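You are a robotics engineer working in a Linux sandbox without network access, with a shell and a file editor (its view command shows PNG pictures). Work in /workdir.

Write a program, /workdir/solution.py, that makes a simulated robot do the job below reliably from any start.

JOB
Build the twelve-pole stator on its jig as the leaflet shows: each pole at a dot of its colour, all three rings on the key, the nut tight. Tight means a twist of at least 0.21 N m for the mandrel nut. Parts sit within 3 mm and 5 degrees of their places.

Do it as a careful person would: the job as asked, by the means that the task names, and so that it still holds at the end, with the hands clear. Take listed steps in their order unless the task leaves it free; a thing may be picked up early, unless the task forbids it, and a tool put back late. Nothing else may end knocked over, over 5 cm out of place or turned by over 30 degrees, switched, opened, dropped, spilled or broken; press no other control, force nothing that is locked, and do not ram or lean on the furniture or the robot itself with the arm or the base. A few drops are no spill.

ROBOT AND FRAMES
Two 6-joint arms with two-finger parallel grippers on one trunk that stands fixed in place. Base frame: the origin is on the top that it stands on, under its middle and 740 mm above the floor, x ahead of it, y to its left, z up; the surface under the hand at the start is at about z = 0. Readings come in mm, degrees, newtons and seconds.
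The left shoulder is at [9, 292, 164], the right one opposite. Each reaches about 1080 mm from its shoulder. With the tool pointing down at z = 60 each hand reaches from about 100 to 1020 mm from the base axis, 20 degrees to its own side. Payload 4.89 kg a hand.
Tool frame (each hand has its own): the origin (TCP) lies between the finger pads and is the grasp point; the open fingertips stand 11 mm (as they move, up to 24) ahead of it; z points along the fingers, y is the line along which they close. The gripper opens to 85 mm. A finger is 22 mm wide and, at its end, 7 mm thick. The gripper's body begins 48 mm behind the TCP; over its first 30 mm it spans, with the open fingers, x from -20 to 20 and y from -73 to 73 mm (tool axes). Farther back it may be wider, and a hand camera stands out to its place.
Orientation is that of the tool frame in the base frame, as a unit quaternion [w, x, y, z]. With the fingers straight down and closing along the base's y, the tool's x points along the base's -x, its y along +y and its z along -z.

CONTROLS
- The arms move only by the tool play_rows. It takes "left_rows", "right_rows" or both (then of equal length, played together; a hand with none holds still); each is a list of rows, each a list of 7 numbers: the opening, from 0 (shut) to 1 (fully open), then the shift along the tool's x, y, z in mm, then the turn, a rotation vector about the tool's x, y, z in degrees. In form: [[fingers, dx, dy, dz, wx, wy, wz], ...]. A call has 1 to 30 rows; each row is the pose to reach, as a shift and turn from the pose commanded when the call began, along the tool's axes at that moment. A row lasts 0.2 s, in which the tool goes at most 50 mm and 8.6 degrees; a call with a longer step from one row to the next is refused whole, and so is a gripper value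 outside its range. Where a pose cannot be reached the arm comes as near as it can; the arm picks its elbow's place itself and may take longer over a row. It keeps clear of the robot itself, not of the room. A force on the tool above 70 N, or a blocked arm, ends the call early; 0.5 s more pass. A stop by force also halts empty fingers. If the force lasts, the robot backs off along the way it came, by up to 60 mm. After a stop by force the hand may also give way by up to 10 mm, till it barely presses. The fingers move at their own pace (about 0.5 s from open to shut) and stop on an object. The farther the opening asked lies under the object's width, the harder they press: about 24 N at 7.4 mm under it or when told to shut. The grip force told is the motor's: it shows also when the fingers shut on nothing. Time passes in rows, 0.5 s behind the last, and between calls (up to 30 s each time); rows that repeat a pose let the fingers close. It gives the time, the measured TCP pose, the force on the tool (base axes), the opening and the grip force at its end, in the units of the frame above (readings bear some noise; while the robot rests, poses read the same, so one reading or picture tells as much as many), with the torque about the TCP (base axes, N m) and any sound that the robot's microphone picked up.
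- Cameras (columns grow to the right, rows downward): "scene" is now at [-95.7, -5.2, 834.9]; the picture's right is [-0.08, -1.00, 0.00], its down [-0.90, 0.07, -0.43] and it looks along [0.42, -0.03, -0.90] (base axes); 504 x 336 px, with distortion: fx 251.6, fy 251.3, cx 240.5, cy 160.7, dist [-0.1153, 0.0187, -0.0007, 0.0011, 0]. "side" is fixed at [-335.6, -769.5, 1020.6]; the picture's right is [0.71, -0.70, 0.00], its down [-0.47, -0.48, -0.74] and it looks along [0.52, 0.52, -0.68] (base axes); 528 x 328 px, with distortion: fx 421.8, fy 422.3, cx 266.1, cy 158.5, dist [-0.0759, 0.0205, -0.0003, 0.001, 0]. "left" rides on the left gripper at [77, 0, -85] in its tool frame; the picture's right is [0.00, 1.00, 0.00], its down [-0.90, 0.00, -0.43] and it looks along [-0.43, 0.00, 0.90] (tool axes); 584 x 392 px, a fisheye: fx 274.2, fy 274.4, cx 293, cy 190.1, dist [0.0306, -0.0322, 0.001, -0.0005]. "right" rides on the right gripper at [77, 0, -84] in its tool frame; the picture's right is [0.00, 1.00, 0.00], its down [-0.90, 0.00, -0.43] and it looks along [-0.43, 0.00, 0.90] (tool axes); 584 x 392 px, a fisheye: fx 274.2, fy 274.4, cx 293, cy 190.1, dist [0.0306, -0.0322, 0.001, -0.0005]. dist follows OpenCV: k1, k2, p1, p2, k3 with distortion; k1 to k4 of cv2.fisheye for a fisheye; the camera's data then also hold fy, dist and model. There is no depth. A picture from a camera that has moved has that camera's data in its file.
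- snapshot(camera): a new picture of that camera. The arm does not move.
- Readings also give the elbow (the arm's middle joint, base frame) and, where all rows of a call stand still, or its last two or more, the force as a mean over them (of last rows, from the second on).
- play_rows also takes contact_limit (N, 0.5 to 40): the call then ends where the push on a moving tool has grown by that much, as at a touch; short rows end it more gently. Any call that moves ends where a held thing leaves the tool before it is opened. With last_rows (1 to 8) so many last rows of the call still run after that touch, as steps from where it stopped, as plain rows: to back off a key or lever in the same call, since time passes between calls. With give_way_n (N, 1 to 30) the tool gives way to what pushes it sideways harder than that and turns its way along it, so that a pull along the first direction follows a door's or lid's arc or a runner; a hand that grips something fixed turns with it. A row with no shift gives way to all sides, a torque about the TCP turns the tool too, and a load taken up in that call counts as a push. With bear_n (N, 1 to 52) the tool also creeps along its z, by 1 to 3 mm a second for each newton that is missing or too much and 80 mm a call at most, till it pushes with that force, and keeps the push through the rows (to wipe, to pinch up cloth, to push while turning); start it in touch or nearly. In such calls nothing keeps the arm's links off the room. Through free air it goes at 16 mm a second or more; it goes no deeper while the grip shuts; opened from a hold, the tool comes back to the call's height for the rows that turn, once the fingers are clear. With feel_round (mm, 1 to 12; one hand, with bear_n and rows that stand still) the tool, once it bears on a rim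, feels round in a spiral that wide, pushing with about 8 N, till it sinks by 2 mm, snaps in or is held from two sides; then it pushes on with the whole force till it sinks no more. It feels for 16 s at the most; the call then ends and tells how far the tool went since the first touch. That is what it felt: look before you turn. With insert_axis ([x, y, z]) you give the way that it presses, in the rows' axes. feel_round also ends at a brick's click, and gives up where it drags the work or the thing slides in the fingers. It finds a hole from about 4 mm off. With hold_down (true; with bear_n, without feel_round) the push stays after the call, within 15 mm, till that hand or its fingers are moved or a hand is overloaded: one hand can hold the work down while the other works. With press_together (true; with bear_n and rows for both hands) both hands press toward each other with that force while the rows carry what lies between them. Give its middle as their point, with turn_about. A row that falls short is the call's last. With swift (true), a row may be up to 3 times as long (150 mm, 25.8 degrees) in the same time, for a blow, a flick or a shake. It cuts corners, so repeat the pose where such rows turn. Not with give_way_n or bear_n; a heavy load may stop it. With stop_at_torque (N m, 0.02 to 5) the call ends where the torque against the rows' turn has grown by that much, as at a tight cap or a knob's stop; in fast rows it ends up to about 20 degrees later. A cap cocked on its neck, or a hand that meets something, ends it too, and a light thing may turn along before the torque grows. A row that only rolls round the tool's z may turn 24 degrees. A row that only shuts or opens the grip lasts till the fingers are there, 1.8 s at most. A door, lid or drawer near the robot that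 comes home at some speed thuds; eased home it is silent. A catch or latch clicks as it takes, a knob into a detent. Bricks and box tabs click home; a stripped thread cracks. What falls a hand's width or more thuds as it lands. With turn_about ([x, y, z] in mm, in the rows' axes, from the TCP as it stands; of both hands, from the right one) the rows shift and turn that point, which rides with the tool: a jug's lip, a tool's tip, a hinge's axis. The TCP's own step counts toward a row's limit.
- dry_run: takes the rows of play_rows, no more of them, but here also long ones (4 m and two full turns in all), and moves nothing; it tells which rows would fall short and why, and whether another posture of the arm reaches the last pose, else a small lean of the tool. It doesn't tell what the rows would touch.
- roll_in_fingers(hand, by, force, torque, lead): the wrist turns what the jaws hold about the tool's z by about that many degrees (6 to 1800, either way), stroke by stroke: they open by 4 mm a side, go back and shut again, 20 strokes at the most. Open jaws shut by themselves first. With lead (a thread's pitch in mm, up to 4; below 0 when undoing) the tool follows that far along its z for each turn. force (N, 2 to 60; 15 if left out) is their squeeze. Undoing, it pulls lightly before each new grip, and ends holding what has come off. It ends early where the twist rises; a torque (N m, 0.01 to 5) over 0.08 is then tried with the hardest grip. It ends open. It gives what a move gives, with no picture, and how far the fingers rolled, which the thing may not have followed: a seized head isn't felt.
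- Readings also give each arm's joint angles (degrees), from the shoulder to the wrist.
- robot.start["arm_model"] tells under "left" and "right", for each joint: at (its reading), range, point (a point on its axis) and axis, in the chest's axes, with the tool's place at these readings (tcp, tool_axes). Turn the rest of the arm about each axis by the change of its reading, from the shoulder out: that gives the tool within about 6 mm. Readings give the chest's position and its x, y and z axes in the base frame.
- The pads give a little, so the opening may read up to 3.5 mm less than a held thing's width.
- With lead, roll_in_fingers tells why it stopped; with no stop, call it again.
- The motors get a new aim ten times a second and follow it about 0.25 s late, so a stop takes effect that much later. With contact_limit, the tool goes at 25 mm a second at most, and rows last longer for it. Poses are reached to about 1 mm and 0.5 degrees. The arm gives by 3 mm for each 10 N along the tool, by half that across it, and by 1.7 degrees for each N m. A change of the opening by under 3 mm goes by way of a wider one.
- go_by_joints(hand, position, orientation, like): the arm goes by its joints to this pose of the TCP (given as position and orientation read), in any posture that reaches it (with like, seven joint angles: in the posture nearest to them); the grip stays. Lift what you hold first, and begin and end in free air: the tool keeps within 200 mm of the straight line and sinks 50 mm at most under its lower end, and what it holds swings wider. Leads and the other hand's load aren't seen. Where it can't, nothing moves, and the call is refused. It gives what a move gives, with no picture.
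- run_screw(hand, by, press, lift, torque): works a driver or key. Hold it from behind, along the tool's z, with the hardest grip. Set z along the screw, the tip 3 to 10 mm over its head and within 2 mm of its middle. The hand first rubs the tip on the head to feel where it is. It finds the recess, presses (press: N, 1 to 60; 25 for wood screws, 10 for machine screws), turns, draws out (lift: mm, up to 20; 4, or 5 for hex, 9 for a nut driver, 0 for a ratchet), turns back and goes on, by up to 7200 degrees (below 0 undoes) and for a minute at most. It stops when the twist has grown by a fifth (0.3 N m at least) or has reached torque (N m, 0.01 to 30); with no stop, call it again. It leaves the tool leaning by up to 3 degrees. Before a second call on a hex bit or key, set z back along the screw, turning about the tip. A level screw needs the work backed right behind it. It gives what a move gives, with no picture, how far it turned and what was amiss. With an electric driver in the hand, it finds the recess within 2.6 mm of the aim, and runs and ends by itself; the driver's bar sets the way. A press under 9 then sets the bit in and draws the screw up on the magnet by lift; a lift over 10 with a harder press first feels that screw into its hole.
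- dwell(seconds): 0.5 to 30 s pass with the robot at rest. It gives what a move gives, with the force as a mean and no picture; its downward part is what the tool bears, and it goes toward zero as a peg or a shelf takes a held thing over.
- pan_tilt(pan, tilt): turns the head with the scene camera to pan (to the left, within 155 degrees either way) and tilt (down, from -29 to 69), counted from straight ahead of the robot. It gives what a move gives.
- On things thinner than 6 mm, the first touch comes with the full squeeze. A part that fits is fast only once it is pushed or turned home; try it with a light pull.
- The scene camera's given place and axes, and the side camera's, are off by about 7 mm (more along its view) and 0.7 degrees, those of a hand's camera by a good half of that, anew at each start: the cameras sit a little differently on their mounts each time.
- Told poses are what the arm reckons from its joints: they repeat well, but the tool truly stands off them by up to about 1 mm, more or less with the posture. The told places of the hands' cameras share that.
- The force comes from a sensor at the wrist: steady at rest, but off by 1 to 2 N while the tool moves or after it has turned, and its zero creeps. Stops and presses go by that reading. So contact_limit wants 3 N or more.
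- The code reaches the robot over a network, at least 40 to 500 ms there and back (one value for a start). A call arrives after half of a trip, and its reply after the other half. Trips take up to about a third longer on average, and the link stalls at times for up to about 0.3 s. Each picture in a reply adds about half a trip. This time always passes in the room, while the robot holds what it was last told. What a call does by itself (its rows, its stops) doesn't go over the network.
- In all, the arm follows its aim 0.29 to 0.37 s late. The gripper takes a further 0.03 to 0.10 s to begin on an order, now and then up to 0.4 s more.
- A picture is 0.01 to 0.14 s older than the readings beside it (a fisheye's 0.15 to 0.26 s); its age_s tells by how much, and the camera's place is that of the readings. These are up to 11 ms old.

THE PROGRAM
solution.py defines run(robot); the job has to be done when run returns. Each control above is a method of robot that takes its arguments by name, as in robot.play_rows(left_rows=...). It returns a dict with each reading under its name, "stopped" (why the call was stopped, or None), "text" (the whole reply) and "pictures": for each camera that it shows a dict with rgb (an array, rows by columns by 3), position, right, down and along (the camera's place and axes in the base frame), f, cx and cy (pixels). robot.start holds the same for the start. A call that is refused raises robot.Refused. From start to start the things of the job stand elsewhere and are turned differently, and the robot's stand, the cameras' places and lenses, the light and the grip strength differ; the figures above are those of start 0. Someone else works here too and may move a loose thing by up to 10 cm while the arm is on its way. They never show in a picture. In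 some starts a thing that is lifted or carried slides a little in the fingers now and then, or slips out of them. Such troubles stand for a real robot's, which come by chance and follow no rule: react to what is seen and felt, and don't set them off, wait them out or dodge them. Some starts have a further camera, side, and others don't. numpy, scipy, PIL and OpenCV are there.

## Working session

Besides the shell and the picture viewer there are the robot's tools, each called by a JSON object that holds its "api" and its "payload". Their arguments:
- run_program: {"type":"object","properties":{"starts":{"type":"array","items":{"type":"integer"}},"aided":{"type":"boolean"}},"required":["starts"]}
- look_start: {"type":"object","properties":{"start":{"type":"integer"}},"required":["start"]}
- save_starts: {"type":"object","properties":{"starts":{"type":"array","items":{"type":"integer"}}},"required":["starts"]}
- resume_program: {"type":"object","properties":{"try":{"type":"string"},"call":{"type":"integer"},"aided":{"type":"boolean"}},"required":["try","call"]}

Start 0 reads:
t: 0.0
left_position: [555.5, 78.3, 356.7]
left_orientation: [0.0, 0.0, 1.0, 0.0]
left_wrist_force: [0.0, 0.0, 0.0]
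left_moment: [0.0, 0.0, 0.0]
left_width: 85.1
left_grasp_force: 0.1
left_joint angles: [21.7, 12.9, 0.0, 74.1, 87.0, 90.0, 21.7]
left_elbow: [146.1, 378.0, 577.9]
right_position: [550.8, -405.5, 311.5]
right_orientation: [0.0, 0.0, 1.0, 0.0]
right_wrist_force: [0.0, 0.0, 0.0]
right_moment: [0.0, 0.0, 0.0]
right_width: 85.1
right_grasp_force: 0.0
right_joint angles: [-14.1, -2.5, 0.0, 97.6, 95.1, 90.0, -14.1]
right_elbow: [44.0, -408.9, 588.9]
chest position: [-0.0, 0.1, 163.9]
chest axes: [[1.0, 0.0, 0.0], [0.0, 1.0, 0.0], [0.0, 0.0, 1.0]]
head pan, tilt: [-4.6, 64.8]
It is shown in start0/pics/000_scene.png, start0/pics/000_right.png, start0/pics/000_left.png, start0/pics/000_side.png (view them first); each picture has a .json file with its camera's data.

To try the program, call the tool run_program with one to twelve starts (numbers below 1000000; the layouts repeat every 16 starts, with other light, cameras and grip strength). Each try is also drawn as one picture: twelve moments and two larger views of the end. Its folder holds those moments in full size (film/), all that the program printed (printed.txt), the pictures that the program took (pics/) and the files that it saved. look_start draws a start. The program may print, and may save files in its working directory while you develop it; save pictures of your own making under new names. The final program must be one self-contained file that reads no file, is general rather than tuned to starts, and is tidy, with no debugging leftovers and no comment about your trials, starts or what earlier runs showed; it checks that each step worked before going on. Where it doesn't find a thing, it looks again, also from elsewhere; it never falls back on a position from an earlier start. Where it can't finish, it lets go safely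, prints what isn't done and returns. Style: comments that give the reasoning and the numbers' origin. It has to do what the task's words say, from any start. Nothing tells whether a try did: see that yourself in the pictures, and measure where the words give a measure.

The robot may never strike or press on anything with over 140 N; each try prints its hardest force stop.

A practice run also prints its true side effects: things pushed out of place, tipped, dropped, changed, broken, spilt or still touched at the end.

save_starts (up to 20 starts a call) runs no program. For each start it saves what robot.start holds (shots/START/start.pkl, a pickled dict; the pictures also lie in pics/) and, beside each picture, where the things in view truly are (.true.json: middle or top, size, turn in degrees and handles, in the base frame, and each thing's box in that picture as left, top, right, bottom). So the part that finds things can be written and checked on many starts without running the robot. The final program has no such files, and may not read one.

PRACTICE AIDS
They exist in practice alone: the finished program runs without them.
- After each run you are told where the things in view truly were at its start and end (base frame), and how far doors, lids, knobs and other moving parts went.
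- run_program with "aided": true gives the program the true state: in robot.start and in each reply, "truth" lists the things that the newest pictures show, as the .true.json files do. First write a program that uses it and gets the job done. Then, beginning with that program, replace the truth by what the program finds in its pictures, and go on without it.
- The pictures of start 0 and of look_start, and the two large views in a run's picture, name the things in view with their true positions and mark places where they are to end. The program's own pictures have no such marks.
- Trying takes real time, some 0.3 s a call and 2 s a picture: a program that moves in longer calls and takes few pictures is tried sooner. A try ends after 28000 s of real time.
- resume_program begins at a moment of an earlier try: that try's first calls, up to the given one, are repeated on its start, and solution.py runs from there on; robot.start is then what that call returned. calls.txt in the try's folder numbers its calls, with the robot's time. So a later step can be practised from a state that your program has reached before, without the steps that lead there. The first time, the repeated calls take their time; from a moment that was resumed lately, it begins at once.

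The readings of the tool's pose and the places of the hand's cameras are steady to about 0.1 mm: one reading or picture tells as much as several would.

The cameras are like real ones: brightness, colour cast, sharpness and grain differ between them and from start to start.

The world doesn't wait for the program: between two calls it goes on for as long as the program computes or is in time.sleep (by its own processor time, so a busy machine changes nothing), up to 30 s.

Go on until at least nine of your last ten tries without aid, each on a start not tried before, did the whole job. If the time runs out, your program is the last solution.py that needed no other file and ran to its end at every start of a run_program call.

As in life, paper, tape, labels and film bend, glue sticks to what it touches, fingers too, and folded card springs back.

```bash
cd /workdir; ls -laR . | head -60; cat start0/pics/*.json; nproc; free -g; python3 -V; pip list 2>/dev/null
```

```text
.:
total 16
drwxr-xr-x  4 agent agent 4096 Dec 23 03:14 .
drwxr-xr-x 22 root  root  4096 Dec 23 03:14 ..
drwxr-xr-x  2 agent agent 4096 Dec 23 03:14 pics
drwxr-xr-x  3 agent agent 4096 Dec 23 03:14 start0

./pics:
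total 8
drwxr-xr-x 2 agent agent 4096 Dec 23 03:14 .
drwxr-xr-x 4 agent agent 4096 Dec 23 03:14 ..

./start0:
total 12
drwxr-xr-x 3 agent agent 4096 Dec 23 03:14 .
drwxr-xr-x 4 agent agent 4096 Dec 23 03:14 ..
drwxr-xr-x 2 agent agent 4096 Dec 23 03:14 pics

./start0/pics:
total 1156
drwxr-xr-x 2 agent agent   4096 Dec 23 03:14 .
drwxr-xr-x 3 agent agent   4096 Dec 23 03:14 ..
-rw-r--r-- 1 agent agent    267 Jan  1  1970 000_left.json
-rw-r--r-- 1 agent agent 287138 Jan  1  1970 000_left.png
-rw-r--r-- 1 agent agent    269 Jan  1  1970 000_right.json
-rw-r--r-- 1 agent agent 318085 Jan  1  1970 000_right.png
-rw-r--r-- 1 agent agent    272 Jan  1  1970 000_scene.json
-rw-r--r-- 1 agent agent 284547 Jan  1  1970 000_scene.png
-rw-r--r-- 1 agent agent    275 Jan  1  1970 000_side.json
-rw-r--r-- 1 agent agent 261065 Jan  1  1970 000_side.png
{"position": [478.3, 77.7, 441.0], "right": [0.0011, 1.0, 0.0009], "down": [0.9027, -0.0013, 0.4302], "along": [0.4302, 0.0003, -0.9027], "f": 274.2, "cx": 293.0, "cy": 190.1, "fy": 274.4, "dist": [0.0306, -0.0322, 0.001, -0.0005], "model": "fisheye", "age_s": 0.244}{"position": [474.6, -405.6, 396.2], "right": [0.0001, 1.0, 0.0002], "down": [0.9026, -0.0003, 0.4306], "along": [0.4306, 0.0001, -0.9026], "f": 274.2, "cx": 293.0, "cy": 190.1, "fy": 274.4, "dist": [0.0306, -0.0322, 0.001, -0.0005], "model": "fisheye", "age_s": 0.166}{"position": [-95.7, -5.2, 834.9], "right": [-0.0807, -0.9967, 0.0], "down": [-0.9017, 0.073, -0.4262], "along": [0.4248, -0.0344, -0.9046], "f": 251.6, "cx": 240.5, "cy": 160.7, "fy": 251.3, "dist": [-0.1153, 0.0187, -0.0007, 0.0011, 0], "model": "radial", "age_s": 0.04}{"position": [-335.6, -769.5, 1020.6], "right": [0.7109, -0.7033, 0.0], "down": [-0.4748, -0.4799, -0.7378], "along": [0.5189, 0.5245, -0.675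], "f": 421.8, "cx": 266.1, "cy": 158.5, "fy": 422.3, "dist": [-0.0759, 0.0205, -0.0003, 0.001, 0], "model": "radial", "age_s": 0.024}2
               total        used        free      shared  buff/cache   available
Mem:               3           0           3           0           0           3
Swap:              0           0           0
Python 3.13.15
```

View /workdir/start0/pics/000_scene.png

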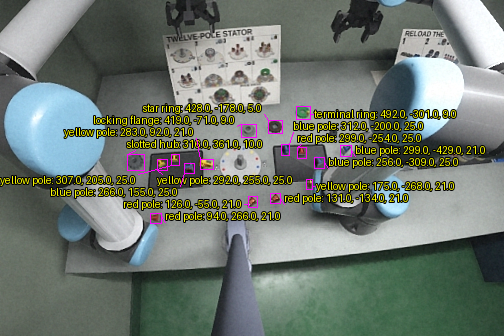

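View /workdir/start0/pics/000_right.png

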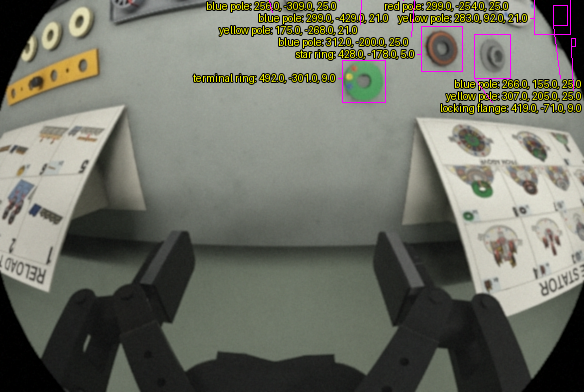

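View /workdir/start0/pics/000_left.png

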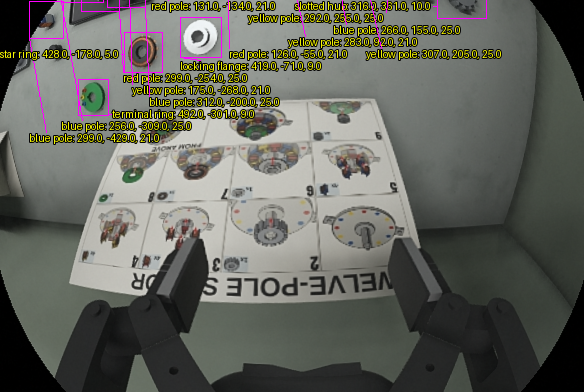

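View /workdir/start0/pics/000_side.png

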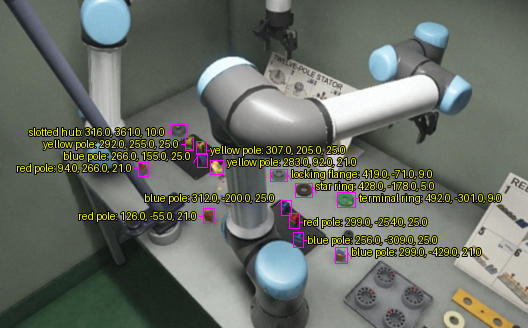

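{"api": "save_starts", "payload": {"starts": [0,1,2,3,4,5,6,7,8,9,10,11,12,13,14,15]}}

```text
shots/0: start.pkl, pics/000_scene.true.json, pics/000_right.true.json, pics/000_left.true.json, pics/000_side.true.json
shots/1: start.pkl, pics/000_scene.true.json, pics/000_right.true.json, pics/000_left.true.json, pics/000_side.true.json
shots/2: start.pkl, pics/000_scene.true.json, pics/000_right.true.json, pics/000_left.true.json, pics/000_side.true.json
shots/3: start.pkl, pics/000_scene.true.json, pics/000_right.true.json, pics/000_left.true.json, pics/000_side.true.json
shots/4: start.pkl, pics/000_scene.true.json, pics/000_right.true.json, pics/000_left.true.json, pics/000_side.true.json
shots/5: start.pkl, pics/000_scene.true.json, pics/000_right.true.json, pics/000_left.true.json, pics/000_side.true.json
shots/6: start.pkl, pics/000_scene.true.json, pics/000_right.true.json, pics/000_left.true.json, pics/000_side.true.json
shots/7: start.pkl, pics/000_scene.true.json, pics/000_right.true.json, pics/000_left.true.json, pics/000_side.true.json
shots/8: start.pkl, pics/000_scene.true.json, pics/000_right.true.json, pics/000_left.true.json, pics/000_side.true.json
shots/9: start.pkl, pics/000_scene.true.json, pics/000_right.true.json, pics/000_left.true.json, pics/000_side.true.json
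shots/10: start.pkl, pics/000_scene.true.json, pics/000_right.true.json, pics/000_left.true.json, pics/000_side.true.json
shots/11: start.pkl, pics/000_scene.true.json, pics/000_right.true.json, pics/000_left.true.json, pics/000_side.true.json
shots/12: start.pkl, pics/000_scene.true.json, pics/000_right.true.json, pics/000_left.true.json, pics/000_side.true.json
shots/13: start.pkl, pics/000_scene.true.json, pics/000_right.true.json, pics/000_left.true.json, pics/000_side.true.json
shots/14: start.pkl, pics/000_scene.true.json, pics/000_right.true.json, pics/000_left.true.json, pics/000_side.true.json
shots/15: start.pkl, pics/000_scene.true.json, pics/000_right.true.json, pics/000_left.true.json, pics/000_side.true.json
```

```bash
cd /workdir; ls shots/0/pics shots/1/pics; cat shots/0/pics/000_scene.true.json; echo; python3 -c "
import pickle
s=pickle.load(open('shots/0/start.pkl','rb'))
for k,v in s.items():
    if k=='pictures':
        for c,p in v.items(): print(c,{a:(b if a!='rgb' else b.shape) for a,b in p.items()})
    else: print(k,v)
"; python3 -c "import cv2,scipy,numpy;print(cv2.__version__,scipy.__version__,numpy.__version__)"
```

```text
shots/0/pics:
000_left.json
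000_left.png
000_left.true.json
000_right.json
000_right.png
000_right.true.json
000_scene.json
000_scene.png
000_scene.true.json
000_side.json
000_side.png
000_side.true.json

shots/1/pics:
000_left.json
000_left.png
000_left.true.json
000_right.json
000_right.png
000_right.true.json
000_scene.json
000_scene.png
000_scene.true.json
000_side.json
000_side.png
000_side.true.json
{"time_s": 0.0, "things": [{"name": "slotted hub", "centre": [316.0, 361.0, 10.0], "size": [58.0, 58.0, 20.0], "yaw": -127.0, "tilt": 0, "foot_top_z": [0.0, 20.0], "box": [127, 154, 144, 170]}, {"name": "red pole", "centre": [299.0, -254.0, 25.0], "size": [30.0, 25.0, 42.0], "yaw": 178.0, "tilt": 0, "foot_top_z": [4.0, 46.0], "box": [297, 147, 306, 158]}, {"name": "yellow pole", "centre": [292.0, 255.0, 25.0], "size": [30.0, 25.0, 42.0], "yaw": -150.0, "tilt": 0, "foot_top_z": [4.0, 46.0], "box": [157, 159, 167, 170]}, {"name": "blue pole", "centre": [266.0, 155.0, 25.0], "size": [30.0, 25.0, 42.0], "yaw": -82.0, "tilt": 0, "foot_top_z": [4.0, 46.0], "box": [184, 163, 194, 173]}, {"name": "red pole", "centre": [131.0, -134.0, 21.0], "size": [30.0, 25.0, 42.0], "yaw": -60.0, "tilt": 0, "foot_top_z": [0.0, 42.0], "box": [270, 193, 280, 203]}, {"name": "yellow pole", "centre": [283.0, 92.0, 21.0], "size": [30.0, 25.0, 42.0], "yaw": 84.0, "tilt": 56, "foot_top_z": [-3.0, 45.0], "box": [200, 159, 213, 169]}, {"name": "blue pole", "centre": [256.0, -309.0, 25.0], "size": [30.0, 25.0, 42.0], "yaw": -157.0, "tilt": 0, "foot_top_z": [4.0, 46.0], "box": [314, 157, 324, 168]}, {"name": "red pole", "centre": [126.0, -55.0, 21.0], "size": [30.0, 25.0, 42.0], "yaw": -47.0, "tilt": 0, "foot_top_z": [0.0, 42.0], "box": [248, 196, 257, 207]}, {"name": "yellow pole", "centre": [307.0, 205.0, 25.0], "size": [30.0, 25.0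, 42.0], "yaw": -180.0, "tilt": 0, "foot_top_z": [4.0, 46.0], "box": [171, 154, 179, 165]}, {"name": "blue pole", "centre": [299.0, -429.0, 21.0], "size": [30.0, 25.0, 42.0], "yaw": 113.0, "tilt": 0, "foot_top_z": [0.0, 42.0], "box": [340, 145, 351, 156]}, {"name": "red pole", "centre": [94.0, 266.0, 21.0], "size": [30.0, 25.0, 42.0], "yaw": -90.0, "tilt": 0, "foot_top_z": [0.0, 42.0], "box": [150, 213, 161, 223]}, {"name": "yellow pole", "centre": [175.0, -268.0, 21.0], "size": [30.0, 25.0, 42.0], "yaw": -118.0, "tilt": 0, "foot_top_z": [0.0, 42.0], "box": [306, 179, 312, 189]}, {"name": "blue pole", "centre": [312.0, -200.0, 25.0], "size": [30.0, 25.0, 42.0], "yaw": 8.0, "tilt": 0, "foot_top_z": [4.0, 46.0], "box": [281, 144, 289, 155]}, {"name": "locking flange", "centre": [419.0, -71.0, 9.0], "size": [57.0, 57.0, 17.0], "yaw": -124.0, "tilt": 0, "foot_top_z": [0.0, 17.0], "box": [241, 124, 256, 137]}, {"name": "star ring", "centre": [428.0, -178.0, 5.0], "size": [57.0, 57.0, 9.0], "yaw": -104.0, "tilt": 0, "foot_top_z": [0.0, 9.0], "box": [268, 120, 282, 133]}, {"name": "terminal ring", "centre": [492.0, -301.0, 9.0], "size": [57.0, 57.0, 18.0], "yaw": 168.0, "tilt": 0, "foot_top_z": [0.0, 18.0], "box": [296, 106, 310, 119]}]}
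stopped None
text t: 0.0
left_position: [555.5, 78.3, 356.7]
left_orientation: [0.0, 0.0, 1.0, 0.0]
left_wrist_force: [0.0, 0.0, 0.0]
left_moment: [0.0, 0.0, 0.0]
left_width: 85.1
left_grasp_force: 0.1
left_joint angles: [21.7, 12.9, 0.0, 74.1, 87.0, 90.0, 21.7]
left_elbow: [146.1, 378.0, 577.9]
right_position: [550.8, -405.5, 311.5]
right_orientation: [0.0, 0.0, 1.0, 0.0]
right_wrist_force: [0.0, 0.0, 0.0]
right_moment: [0.0, 0.0, 0.0]
right_width: 85.1
right_grasp_force: 0.0
right_joint angles: [-14.1, -2.5, 0.0, 97.6, 95.1, 90.0, -14.1]
right_elbow: [44.0, -408.9, 588.9]
chest position: [-0.0, 0.1, 163.9]
chest axes: [[1.0, 0.0, 0.0], [0.0, 1.0, 0.0], [0.0, 0.0, 1.0]]
head pan, tilt: [-4.6, 64.8]
t 0.0
left_position [555.5, 78.3, 356.7]
left_orientation [0.0, 0.0, 1.0, 0.0]
left_wrist_force [0.0, 0.0, 0.0]
left_moment [0.0, 0.0, 0.0]
left_width 85.1
left_grasp_force 0.1
left_joint angles [21.7, 12.9, 0.0, 74.1, 87.0, 90.0, 21.7]
left_elbow [146.1, 378.0, 577.9]
right_position [550.8, -405.5, 311.5]
right_orientation [0.0, 0.0, 1.0, 0.0]
right_wrist_force [0.0, 0.0, 0.0]
right_moment [0.0, 0.0, 0.0]
right_width 85.1
right_grasp_force 0.0
right_joint angles [-14.1, -2.5, 0.0, 97.6, 95.1, 90.0, -14.1]
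right_elbow [44.0, -408.9, 588.9]
chest position [-0.0, 0.1, 163.9]
chest axes [[1.0, 0.0, 0.0], [0.0, 1.0, 0.0], [0.0, 0.0, 1.0]]
head pan, tilt [-4.6, 64.8]
scene {'position': array([-95.7,  -5.2, 834.9]), 'right': array([-0.0807, -0.9967,  0.    ]), 'down': array([-0.9017,  0.073 , -0.4262]), 'along': array([ 0.4248, -0.0344, -0.9046]), 'f': 251.6, 'cx': 240.5, 'cy': 160.7, 'fy': 251.3, 'dist': array([-0.1153,  0.0187, -0.0007,  0.0011,  0.    ]), 'model': 'radial', 'age_s': 0.04, 'rgb': (336, 504, 3)}
right {'position': array([ 474.6, -405.6,  396.2]), 'right': array([1.e-04, 1.e+00, 2.e-04]), 'down': array([ 9.026e-01, -3.000e-04,  4.306e-01]), 'along': array([ 4.306e-01,  1.000e-04, -9.026e-01]), 'f': 274.2, 'cx': 293.0, 'cy': 190.1, 'fy': 274.4, 'dist': array([ 0.0306, -0.0322,  0.001 , -0.0005]), 'model': 'fisheye', 'age_s': 0.166, 'rgb': (392, 584, 3)}
left {'position': array([478.3,  77.7, 441. ]), 'right': array([1.1e-03, 1.0e+00, 9.0e-04]), 'down': array([ 0.9027, -0.0013,  0.4302]), 'along': array([ 4.302e-01,  3.000e-04, -9.027e-01]), 'f': 274.2, 'cx': 293.0, 'cy': 190.1, 'fy': 274.4, 'dist': array([ 0.0306, -0.0322,  0.001 , -0.0005]), 'model': 'fisheye', 'age_s': 0.244, 'rgb': (392, 584, 3)}
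side {'position': array([-335.6, -769.5, 1020.6]), 'right': array([ 0.7109, -0.7033,  0.    ]), 'down': array([-0.4748, -0.4799, -0.7378]), 'along': array([ 0.5189,  0.5245, -0.675 ]), 'f': 421.8, 'cx': 266.1, 'cy': 158.5, 'fy': 422.3, 'dist': array([-0.0759,  0.0205, -0.0003,  0.001 ,  0.    ]), 'model': 'radial', 'age_s': 0.024, 'rgb': (328, 528, 3)}
arm_model {'left': {'at': [21.71, 12.94, 0.0, 74.06, 86.99, 90.01, 21.68], 'range': [[-170.0, 170.0], [-95.0, 112.0], [0.0, 0.0], [2.0, 164.0], [-66.0, 273.0], [-170.0, 170.0], [-175.0, 175.0]], 'point': [[60.0, 420.0, 0.0], [9.0, 291.8, 0.0], [9.0, 291.8, 0.0], [145.9, 378.3, 414.2], [509.5, 233.5, 434.7], [462.6, 115.5, 434.7], [555.5, 78.5, 334.7]], 'axis': [[0.0, 0.0, -1.0], [0.3699, 0.9291, 0.0], [0.0, 0.0, 0.0], [0.3699, 0.9291, 0.0], [-0.3699, -0.9291, 0.0], [0.9291, -0.3699, -0.0003], [0.0002, -0.0002, 1.0]], 'slides': [False, False, False, False, False, False, False], 'tcp': [555.4, 78.5, 192.6], 'tool_axes': [[-1.0, 0.0005, 0.0002], [0.0005, 1.0, 0.0002], [-0.0002, 0.0002, -1.0]]}, 'right': {'at': [-14.13, -2.45, 0.0, 97.58, 95.14, 90.0, -14.14], 'range': [[-170.0, 170.0], [-95.0, 112.0], [0.0, 0.0], [2.0, 164.0], [-66.0, 273.0], [-170.0, 170.0], [-175.0, 175.0]], 'point': [[60.0, -420.0, 0.0], [93.7, -286.2, 0.0], [93.7, -286.2, 0.0], [44.1, -408.8, 424.6], [422.7, -504.1, 389.6], [453.7, -380.9, 389.6], [550.7, -405.3, 289.7]], 'axis': [[0.0, 0.0, 1.0], [0.2441, 0.9698, 0.0], [0.0, 0.0, 0.0], [0.2441, 0.9698, 0.0], [-0.2441, -0.9698, 0.0], [-0.9698, 0.2441, -0.0003], [0.0003, -0.0002, -1.0]], 'slides': [False, False, False, False, False, False, False], 'tcp': [550.7, -405.4, 147.6], 'tool_axes': [[-1.0, -0.0002, -0.0003], [-0.0002, 1.0, -0.0002], [0.0003, -0.0002, -1.0]]}}
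4.12.0 1.16.1 2.3.5
```

```bash
cd /workdir; cat > lt.py <<'E'
import json,glob,pickle
for s in range(16):
    th={}
    for f in glob.glob(f'shots/{s}/pics/*.true.json'):
        for t in json.load(open(f))['things']:
            th[(t['name'],tuple(t.get('centre',t.get('top',[]))))]=t
    st=pickle.load(open(f'shots/{s}/start.pkl','rb'))
    print('==',s,list(st['pictures']),st['left_position'],st['right_position'],st['head pan, tilt'],st['chest position'],st['pictures']['scene']['position'],st['pictures']['left']['f'],st['pictures']['left']['rgb'].shape,st['pictures']['left']['model'],st['pictures']['scene']['rgb'].shape,st['pictures']['scene']['f'])
    print('; '.join(f"{k[0]} {[int(x) for x in k[1]]} y{int(t['yaw'])}"+(f" T{t['tilt']}" if t['tilt'] else '') for k,t in sorted(th.items())))
E
python3 lt.py
```

```text
== 0 ['scene', 'right', 'left', 'side'] [555.5, 78.3, 356.7] [550.8, -405.5, 311.5] [-4.6, 64.8] [-0.0, 0.1, 163.9] [-95.7  -5.2 834.9] 274.2 (392, 584, 3) fisheye (336, 504, 3) 251.6
blue pole [256, -309, 25] y-157; blue pole [266, 155, 25] y-82; blue pole [299, -429, 21] y113; blue pole [312, -200, 25] y8; locking flange [419, -71, 9] y-124; red pole [94, 266, 21] y-90; red pole [126, -55, 21] y-47; red pole [131, -134, 21] y-60; red pole [299, -254, 25] y178; slotted hub [316, 361, 10] y-127; star ring [428, -178, 5] y-104; terminal ring [492, -301, 9] y168; yellow pole [175, -268, 21] y-118; yellow pole [283, 92, 21] y84 T56; yellow pole [292, 255, 25] y-150; yellow pole [307, 205, 25] y-180
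== 1 ['scene', 'right', 'left', 'side'] [473.9, 30.8, 295.2] [526.0, -472.1, 310.5] [-8.9, 67.0] [0.0, 0.1, 163.9] [-99.3  -9.5 832.4] 274.2 (392, 584, 3) fisheye (336, 504, 3) 263.4
blue pole [175, -253, 21] y129; blue pole [276, 215, 25] y174; blue pole [346, -218, 25] y-123; blue pole [353, -341, 25] y-87; locking flange [459, 190, 9] y-11; red pole [53, 104, 21] y-125; red pole [131, 154, 21] y-151; red pole [213, -95, 22] y64 T5; red pole [333, -302, 25] y-178; slotted hub [378, 34, 10] y32; star ring [374, -77, 5] y84; terminal ring [458, -195, 9] y-126; yellow pole [174, -13, 21] y109; yellow pole [286, -295, 25] y88; yellow pole [350, 270, 25] y174; yellow pole [367, 211, 25] y114
== 2 ['scene', 'right', 'left', 'side'] [554.6, 84.7, 326.9] [497.5, -473.6, 281.7] [-6.8, 64.0] [0.0, -0.0, 164.0] [-95.   -7.8 835.6] 274.2 (392, 584, 3) fisheye (336, 504, 3) 295.2
blue pole [78, -177, 21] y-149; blue pole [190, 236, 25] y-125; blue pole [257, -327, 25] y180; blue pole [302, -78, 21] y-2; locking flange [365, 244, 9] y5; red pole [-19, 230, 21] y-94; red pole [154, -109, 21] y82; red pole [197, 136, 25] y-179; red pole [257, -265, 25] y180; slotted hub [351, 36, 10] y39; star ring [391, -102, 5] y-157; terminal ring [380, -242, 9] y103; yellow pole [54, -250, 21] y-56; yellow pole [163, 337, 21] y24; yellow pole [249, 128, 25] y-126; yellow pole [249, 224, 25] y14
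== 3 ['scene', 'right', 'left', 'side'] [386.3, -43.7, 329.5] [401.7, -469.6, 337.0] [-12.0, 64.1] [-0.2, -0.0, 164.2] [-96.1 -13.7 835.7] 274.2 (392, 584, 3) fisheye (336, 504, 3) 278.8
blue pole [107, -249, 21] y-154; blue pole [256, 211, 25] y-157; blue pole [281, -181, 25] y2; blue pole [342, -439, 21] y-156; locking flange [458, 257, 9] y71; red pole [132, 110, 21] y97; red pole [155, 211, 21] y-144; red pole [157, -153, 21] y38; red pole [307, -265, 25] y180; slotted hub [385, -37, 10] y43; star ring [434, -195, 5] y61; terminal ring [414, -299, 9] y107; yellow pole [75, -181, 21] y148; yellow pole [316, 296, 25] y105; yellow pole [338, 153, 25] y175; yellow pole [344, 215, 25] y175
== 4 ['scene', 'right', 'left', 'side'] [466.3, -87.9, 281.0] [385.8, -530.7, 311.6] [6.7, 67.3] [-0.2, 0.1, 164.0] [-99.4   7.2 831.9] 274.2 (392, 584, 3) fisheye (336, 504, 3) 269.4
blue pole [66, 55, 21] y150; blue pole [229, -298, 25] y-149; blue pole [292, -339, 25] y-147; blue pole [306, -113, 22] y122 T5; locking flange [417, 191, 9] y-45; red pole [67, -78, 21] y179; red pole [180, 65, 21] y91; red pole [233, 276, 25] y177; red pole [318, -213, 25] y172; slotted hub [402, -102, 10] y-56; star ring [390, -196, 5] y-89; terminal ring [420, -275, 9] y105; yellow pole [194, -77, 21] y92; yellow pole [233, -227, 25] y-48; yellow pole [246, 215, 25] y134; yellow pole [298, 244, 25] y14
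== 5 ['scene', 'right', 'left', 'side'] [474.6, 2.0, 295.4] [447.7, -509.9, 292.7] [-2.9, 63.9] [-0.1, -0.1, 164.1] [-94.5  -3.3 835.8] 274.2 (392, 584, 3) fisheye (336, 504, 3) 288.7
blue pole [154, 111, 21] y77; blue pole [276, -425, 21] y139; blue pole [307, -203, 25] y180; blue pole [367, -330, 21] y-124; locking flange [410, 260, 9] y-72; red pole [257, -243, 25] y-130; red pole [261, 247, 25] y13; red pole [337, 63, 21] y20; red pole [387, -217, 21] y61; slotted hub [449, 155, 10] y-5; star ring [370, -75, 5] y-10; terminal ring [456, -300, 9] y7; yellow pole [242, 366, 21] y-130; yellow pole [247, -305, 25] y146; yellow pole [307, 143, 25] y180; yellow pole [321, 190, 25] y103
== 6 ['scene', 'right', 'left', 'side'] [558.3, 55.2, 311.5] [453.5, -399.6, 346.7] [-5.0, 62.6] [0.1, 0.0, 164.2] [-93.   -5.8 837.3] 274.2 (392, 584, 3) fisheye (336, 504, 3) 265.8
blue pole [142, -219, 21] y128; blue pole [297, -312, 25] y42; blue pole [312, 229, 25] y89; blue pole [397, -71, 21] y4; locking flange [475, -75, 9] y96; red pole [45, 150, 21] y-100; red pole [148, 14, 21] y-178; red pole [172, -40, 21] y-87; red pole [307, -265, 25] y180; slotted hub [427, 29, 10] y147; star ring [449, -162, 5] y-157; terminal ring [421, -283, 9] y118; yellow pole [239, -265, 25] y180; yellow pole [325, 84, 21] y-131; yellow pole [356, 214, 25] y164; yellow pole [391, 329, 22] y-157 T10
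== 7 ['scene', 'right', 'left', 'side'] [625.9, 98.9, 282.3] [516.9, -473.5, 360.6] [-1.5, 59.6] [0.2, -0.0, 163.9] [-88.8  -1.9 840.9] 274.2 (392, 584, 3) fisheye (336, 504, 3) 295.6
blue pole [55, 175, 21] y-149; blue pole [235, -321, 25] y164; blue pole [315, -355, 25] y135; blue pole [361, -204, 25] y-158; locking flange [406, -16, 9] y-78; red pole [135, 83, 21] y99; red pole [245, 375, 21] y37; red pole [268, -201, 25] y164; red pole [329, -288, 25] y-72; slotted hub [481, 298, 10] y85; star ring [462, -131, 5] y41; terminal ring [458, -249, 9] y-68; yellow pole [255, -243, 25] y-123; yellow pole [311, 216, 25] y46; yellow pole [324, 120, 25] y-115; yellow pole [371, 363, 21] y121
== 8 ['scene', 'right', 'left', 'side'] [474.5, -15.7, 297.4] [479.8, -509.5, 343.1] [-1.9, 65.5] [0.2, -0.2, 164.0] [-96.6  -2.1 834. ] 274.2 (392, 584, 3) fisheye (336, 504, 3) 309.4
blue pole [67, -260, 21] y-81; blue pole [233, 289, 25] y-71; blue pole [272, -291, 25] y-156; blue pole [282, -174, 25] y179; locking flange [506, 249, 9] y87; red pole [83, 168, 21] y162; red pole [170, 140, 21] y30; red pole [239, -153, 25] y180; red pole [307, -215, 25] y180; slotted hub [122, 53, 10] y8; star ring [420, -133, 5] y-76; terminal ring [452, -235, 9] y58; yellow pole [119, -216, 21] y55; yellow pole [330, 340, 25] y177; yellow pole [342, 281, 25] y-117; yellow pole [398, 6, 21] y78
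== 9 ['scene', 'right', 'left', 'side'] [559.4, -39.0, 315.6] [445.0, -405.4, 282.2] [3.0, 66.6] [0.1, 0.0, 163.9] [-98.1   3.3 832.9] 274.2 (392, 584, 3) fisheye (336, 504, 3) 242.2
blue pole [68, -285, 21] y131; blue pole [271, -324, 25] y-130; blue pole [307, -203, 25] y180; blue pole [310, 178, 25] y67; locking flange [160, 220, 9] y7; red pole [124, 318, 21] y-96; red pole [180, -167, 22] y-56 T10; red pole [289, -253, 25] y-65; red pole [351, 110, 25] y-165; slotted hub [393, 3, 10] y144; star ring [450, -108, 5] y-147; terminal ring [477, -249, 9] y108; yellow pole [122, -255, 21] y11; yellow pole [371, 338, 21] y65; yellow pole [401, 187, 25] y-165; yellow pole [417, 127, 25] y-165
== 10 ['scene', 'right', 'left', 'side'] [559.3, 43.8, 311.0] [504.0, -498.4, 323.8] [0.0, 63.9] [-0.1, 0.1, 164.0] [-94.4   0.  835.8] 274.2 (392, 584, 3) fisheye (336, 504, 3) 309.8
blue pole [249, -175, 25] y139; blue pole [317, 261, 25] y-163; blue pole [356, -417, 21] y85; blue pole [417, -370, 21] y-170; locking flange [420, 29, 9] y7; red pole [173, 219, 21] y131; red pole [199, -145, 25] y167; red pole [257, -232, 25] y154; red pole [357, 157, 21] y2; slotted hub [133, 37, 10] y-128; star ring [459, -133, 5] y-55; terminal ring [559, -204, 9] y24; yellow pole [185, -206, 25] y167; yellow pole [337, 86, 21] y53; yellow pole [364, 340, 25] y-163; yellow pole [382, 281, 25] y-163
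== 11 ['scene', 'right', 'left', 'side'] [387.3, -29.6, 373.0] [458.3, -563.4, 288.5] [-2.8, 67.3] [-0.0, -0.0, 164.1] [-99.1  -2.9 832.1] 274.2 (392, 584, 3) fisheye (336, 504, 3) 248.7
blue pole [57, 85, 21] y62; blue pole [262, -360, 21] y-53; blue pole [338, -256, 21] y-159; blue pole [428, -357, 21] y1; locking flange [404, 83, 9] y93; red pole [130, -65, 21] y-62; red pole [175, -157, 25] y-86; red pole [196, -220, 25] y173; red pole [210, 300, 25] y-83; slotted hub [424, 235, 10] y105; star ring [456, -74, 5] y174; terminal ring [447, -282, 9] y-178; yellow pole [148, -214, 25] y50; yellow pole [299, 147, 25] y5; yellow pole [299, 286, 25] y-180; yellow pole [316, 214, 25] y24
== 12 ['scene', 'right', 'left', 'side'] [560.8, 25.4, 363.4] [630.8, -500.2, 282.8] [-6.3, 64.7] [0.0, 0.0, 164.0] [-95.9  -7.1 834.9] 274.2 (392, 584, 3) fisheye (336, 504, 3) 293.7
blue pole [135, 204, 21] y6; blue pole [239, -327, 25] y180; blue pole [307, -327, 25] y180; blue pole [372, -179, 21] y111; locking flange [428, 185, 9] y177; red pole [120, 45, 21] y-168; red pole [152, -69, 21] y-85; red pole [157, 252, 21] y165; red pole [301, -283, 25] y86; slotted hub [399, 46, 10] y90; star ring [389, -78, 5] y-130; terminal ring [453, -225, 9] y-130; yellow pole [221, -231, 25] y47; yellow pole [258, 177, 25] y154; yellow pole [291, 271, 25] y-148; yellow pole [322, 50, 21] y19
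== 13 ['scene', 'right', 'left', 'side'] [388.3, -8.5, 372.8] [458.5, -412.0, 274.1] [-0.5, 65.6] [-0.0, -0.1, 164.1] [-9.670e+01 -5.000e-01  8.339e+02] 274.2 (392, 584, 3) fisheye (336, 504, 3) 283.5
blue pole [2, -230, 21] y110; blue pole [210, 254, 25] y-108; blue pole [255, -317, 25] y108; blue pole [283, -130, 21] y-17; locking flange [97, -2, 9] y-178; red pole [104, -160, 21] y139; red pole [105, 192, 21] y147; red pole [190, 140, 25] y92; red pole [280, -224, 25] y-155; slotted hub [372, 79, 10] y-75; star ring [380, -110, 5] y-104; terminal ring [364, -216, 9] y88; yellow pole [180, -211, 25] y143; yellow pole [258, 247, 25] y178; yellow pole [286, 180, 25] y-4; yellow pole [348, 328, 21] y78
== 14 ['scene', 'right', 'left', 'side'] [467.7, -83.4, 304.9] [554.2, -586.6, 313.4] [-10.6, 67.3] [0.1, -0.0, 164.0] [-100.1  -11.2  832.1] 274.2 (392, 584, 3) fisheye (336, 504, 3) 251.5
blue pole [59, 117, 21] y-30; blue pole [256, -318, 25] y-172; blue pole [298, -415, 21] y174; blue pole [346, -89, 21] y147; locking flange [170, -62, 9] y112; red pole [128, 149, 21] y-108; red pole [159, -214, 25] y80; red pole [256, 273, 25] y-17; red pole [264, -272, 25] y-13; slotted hub [417, -82, 10] y-78; star ring [476, -186, 5] y-157; terminal ring [432, -297, 9] y88; yellow pole [171, -282, 25] y-15; yellow pole [307, 205, 25] y180; yellow pole [345, 323, 21] y-66; yellow pole [405, 49, 21] y-95
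== 15 ['scene', 'right', 'left', 'side'] [557.5, 63.1, 355.1] [599.9, -433.7, 307.4] [-12.6, 65.8] [0.2, -0.0, 164.0] [-98.5 -13.8 833.7] 274.2 (392, 584, 3) fisheye (336, 504, 3) 304.3
blue pole [160, 173, 21] y91; blue pole [216, -279, 25] y162; blue pole [285, -274, 25] y-161; blue pole [287, -144, 25] y-138; locking flange [448, 22, 9] y136; red pole [106, 17, 21] y134; red pole [253, 180, 25] y126; red pole [291, -220, 25] y-172; red pole [379, 316, 21] y-1; slotted hub [392, 147, 10] y-95; star ring [410, -136, 5] y58; terminal ring [414, -244, 9] y-64; yellow pole [40, -157, 21] y72; yellow pole [307, 193, 25] y180; yellow pole [307, 255, 25] y180; yellow pole [433, 292, 21] y142
```

```bash
cd /workdir; python3 -c "
import cv2,numpy as np
im=cv2.imread('shots/0/pics/000_scene.png')
cv2.imwrite('pics/a.png',cv2.resize(im,None,fx=3,fy=3,interpolation=cv2.INTER_CUBIC))
im=cv2.imread('shots/0/pics/000_left.png')[::-1,::-1]
cv2.imwrite('pics/b.png',cv2.resize(im[70:,130:540],None,fx=3.5,fy=3.5,interpolation=cv2.INTER_CUBIC))
"
```

```text
(no output)
```

View /workdir/pics/a.png

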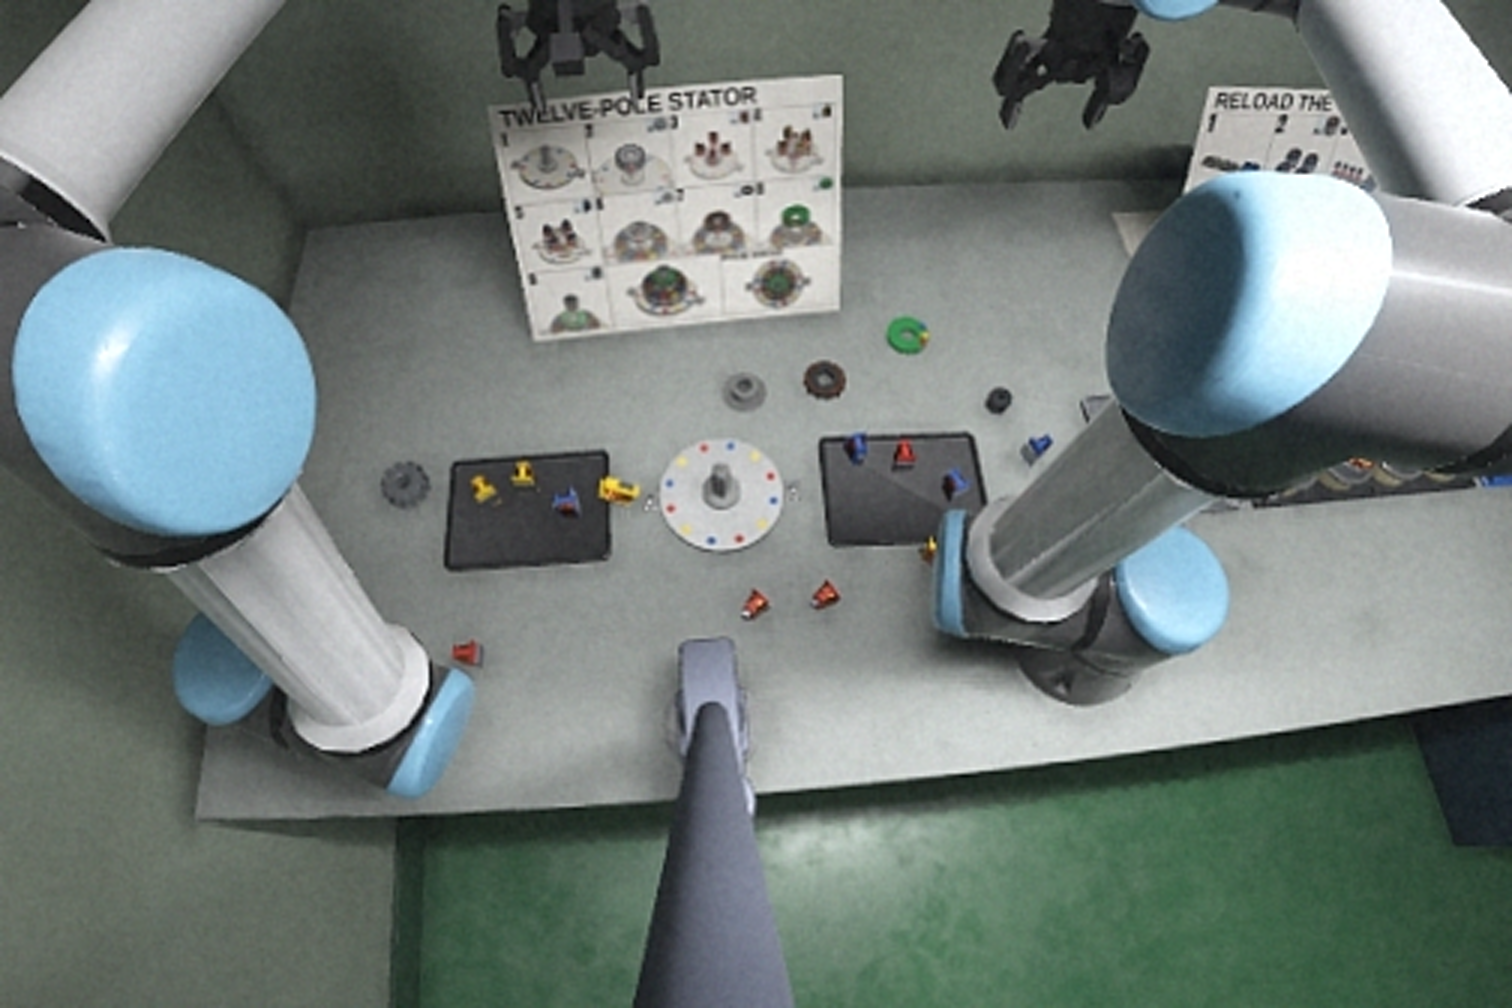

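View /workdir/pics/b.png

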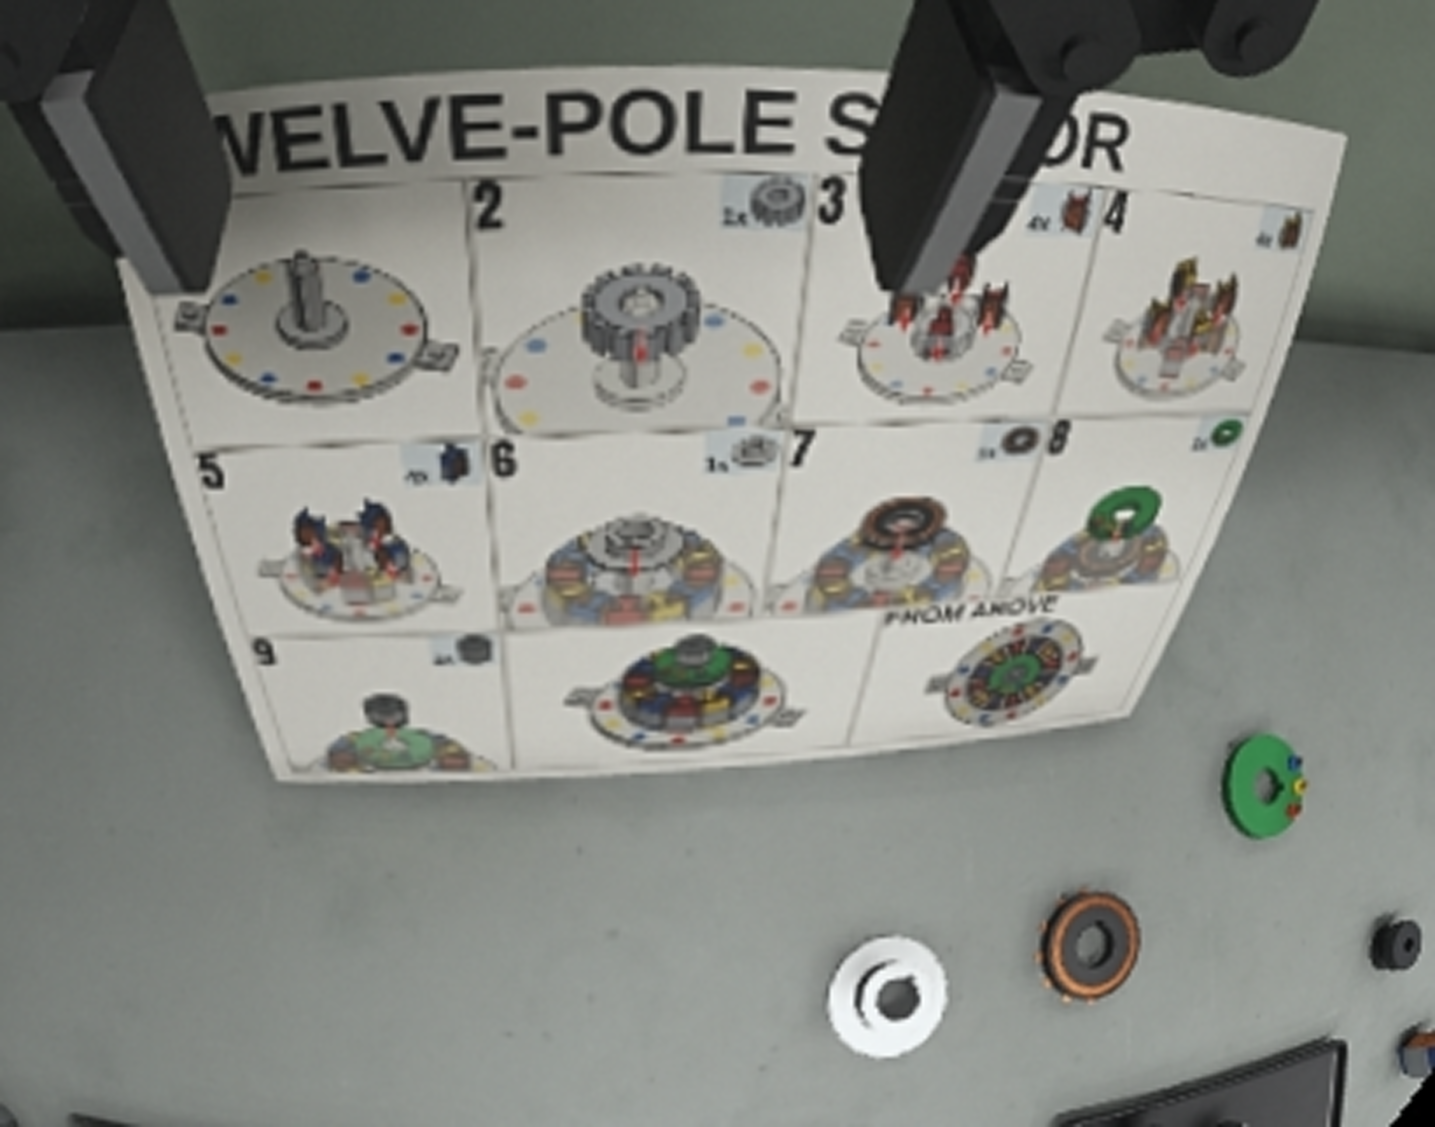

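```bash
cd /workdir; cat > geo.py <<'E'
import numpy as np, cv2
def project(p, X):
    X=np.asarray(X,float); sh=X.shape[:-1]
    R=np.array([p['right'],p['down'],p['along']],float)
    c=(X.reshape(-1,3)-np.array(p['position']))@R.T
    d=np.array(p.get('dist',[0]*5),float)
    if p.get('model')=='fisheye':
        r=np.hypot(c[:,0],c[:,1])+1e-12; t=np.arctan2(r,c[:,2]); t2=t*t
        td=t*(1+t2*(d[0]+t2*(d[1]+t2*(d[2]+t2*d[3]))))
        x=c[:,0]/r*td; y=c[:,1]/r*td
    else:
        a=c[:,0]/c[:,2]; b=c[:,1]/c[:,2]; r2=a*a+b*b
        k=1+r2*(d[0]+r2*(d[1]+r2*d[4]))
        x=a*k+2*d[2]*a*b+d[3]*(r2+2*a*a); y=b*k+d[2]*(r2+2*b*b)+2*d[3]*a*b
    return np.stack([p['cx']+p['f']*x,p['cy']+p.get('fy',p['f'])*y],-1).reshape(sh+(2,))
def ortho(p,x0,x1,y0,y1,z,res,interp=cv2.INTER_CUBIC):
    xs=np.arange(x1,x0,-res); ys=np.arange(y1,y0,-res)
    X,Y=np.meshgrid(xs,ys,indexing='ij')
    uv=project(p,np.stack([X,Y,np.full_like(X,z,dtype=float)],-1)).astype(np.float32)
    return cv2.remap(p['rgb'],uv[...,0],uv[...,1],interp)
E
python3 -c "
from geo import *
import pickle
for k in range(2):
  o=[]
  for s in range(8*k,8*k+8):
    st=pickle.load(open(f'shots/{s}/start.pkl','rb'))
    im=ortho(st['pictures']['scene'],-100,700,-750,650,10,1.8).copy()
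    cv2.putText(im,str(s),(5,25),0,1,(255,255,0),2)
    o.append(im)
  cv2.imwrite(f'pics/a{k}.png',np.vstack([np.hstack(o[i:i+2]) for i in range(0,8,2)])[...,::-1])
"
```

```text
(no output)
```

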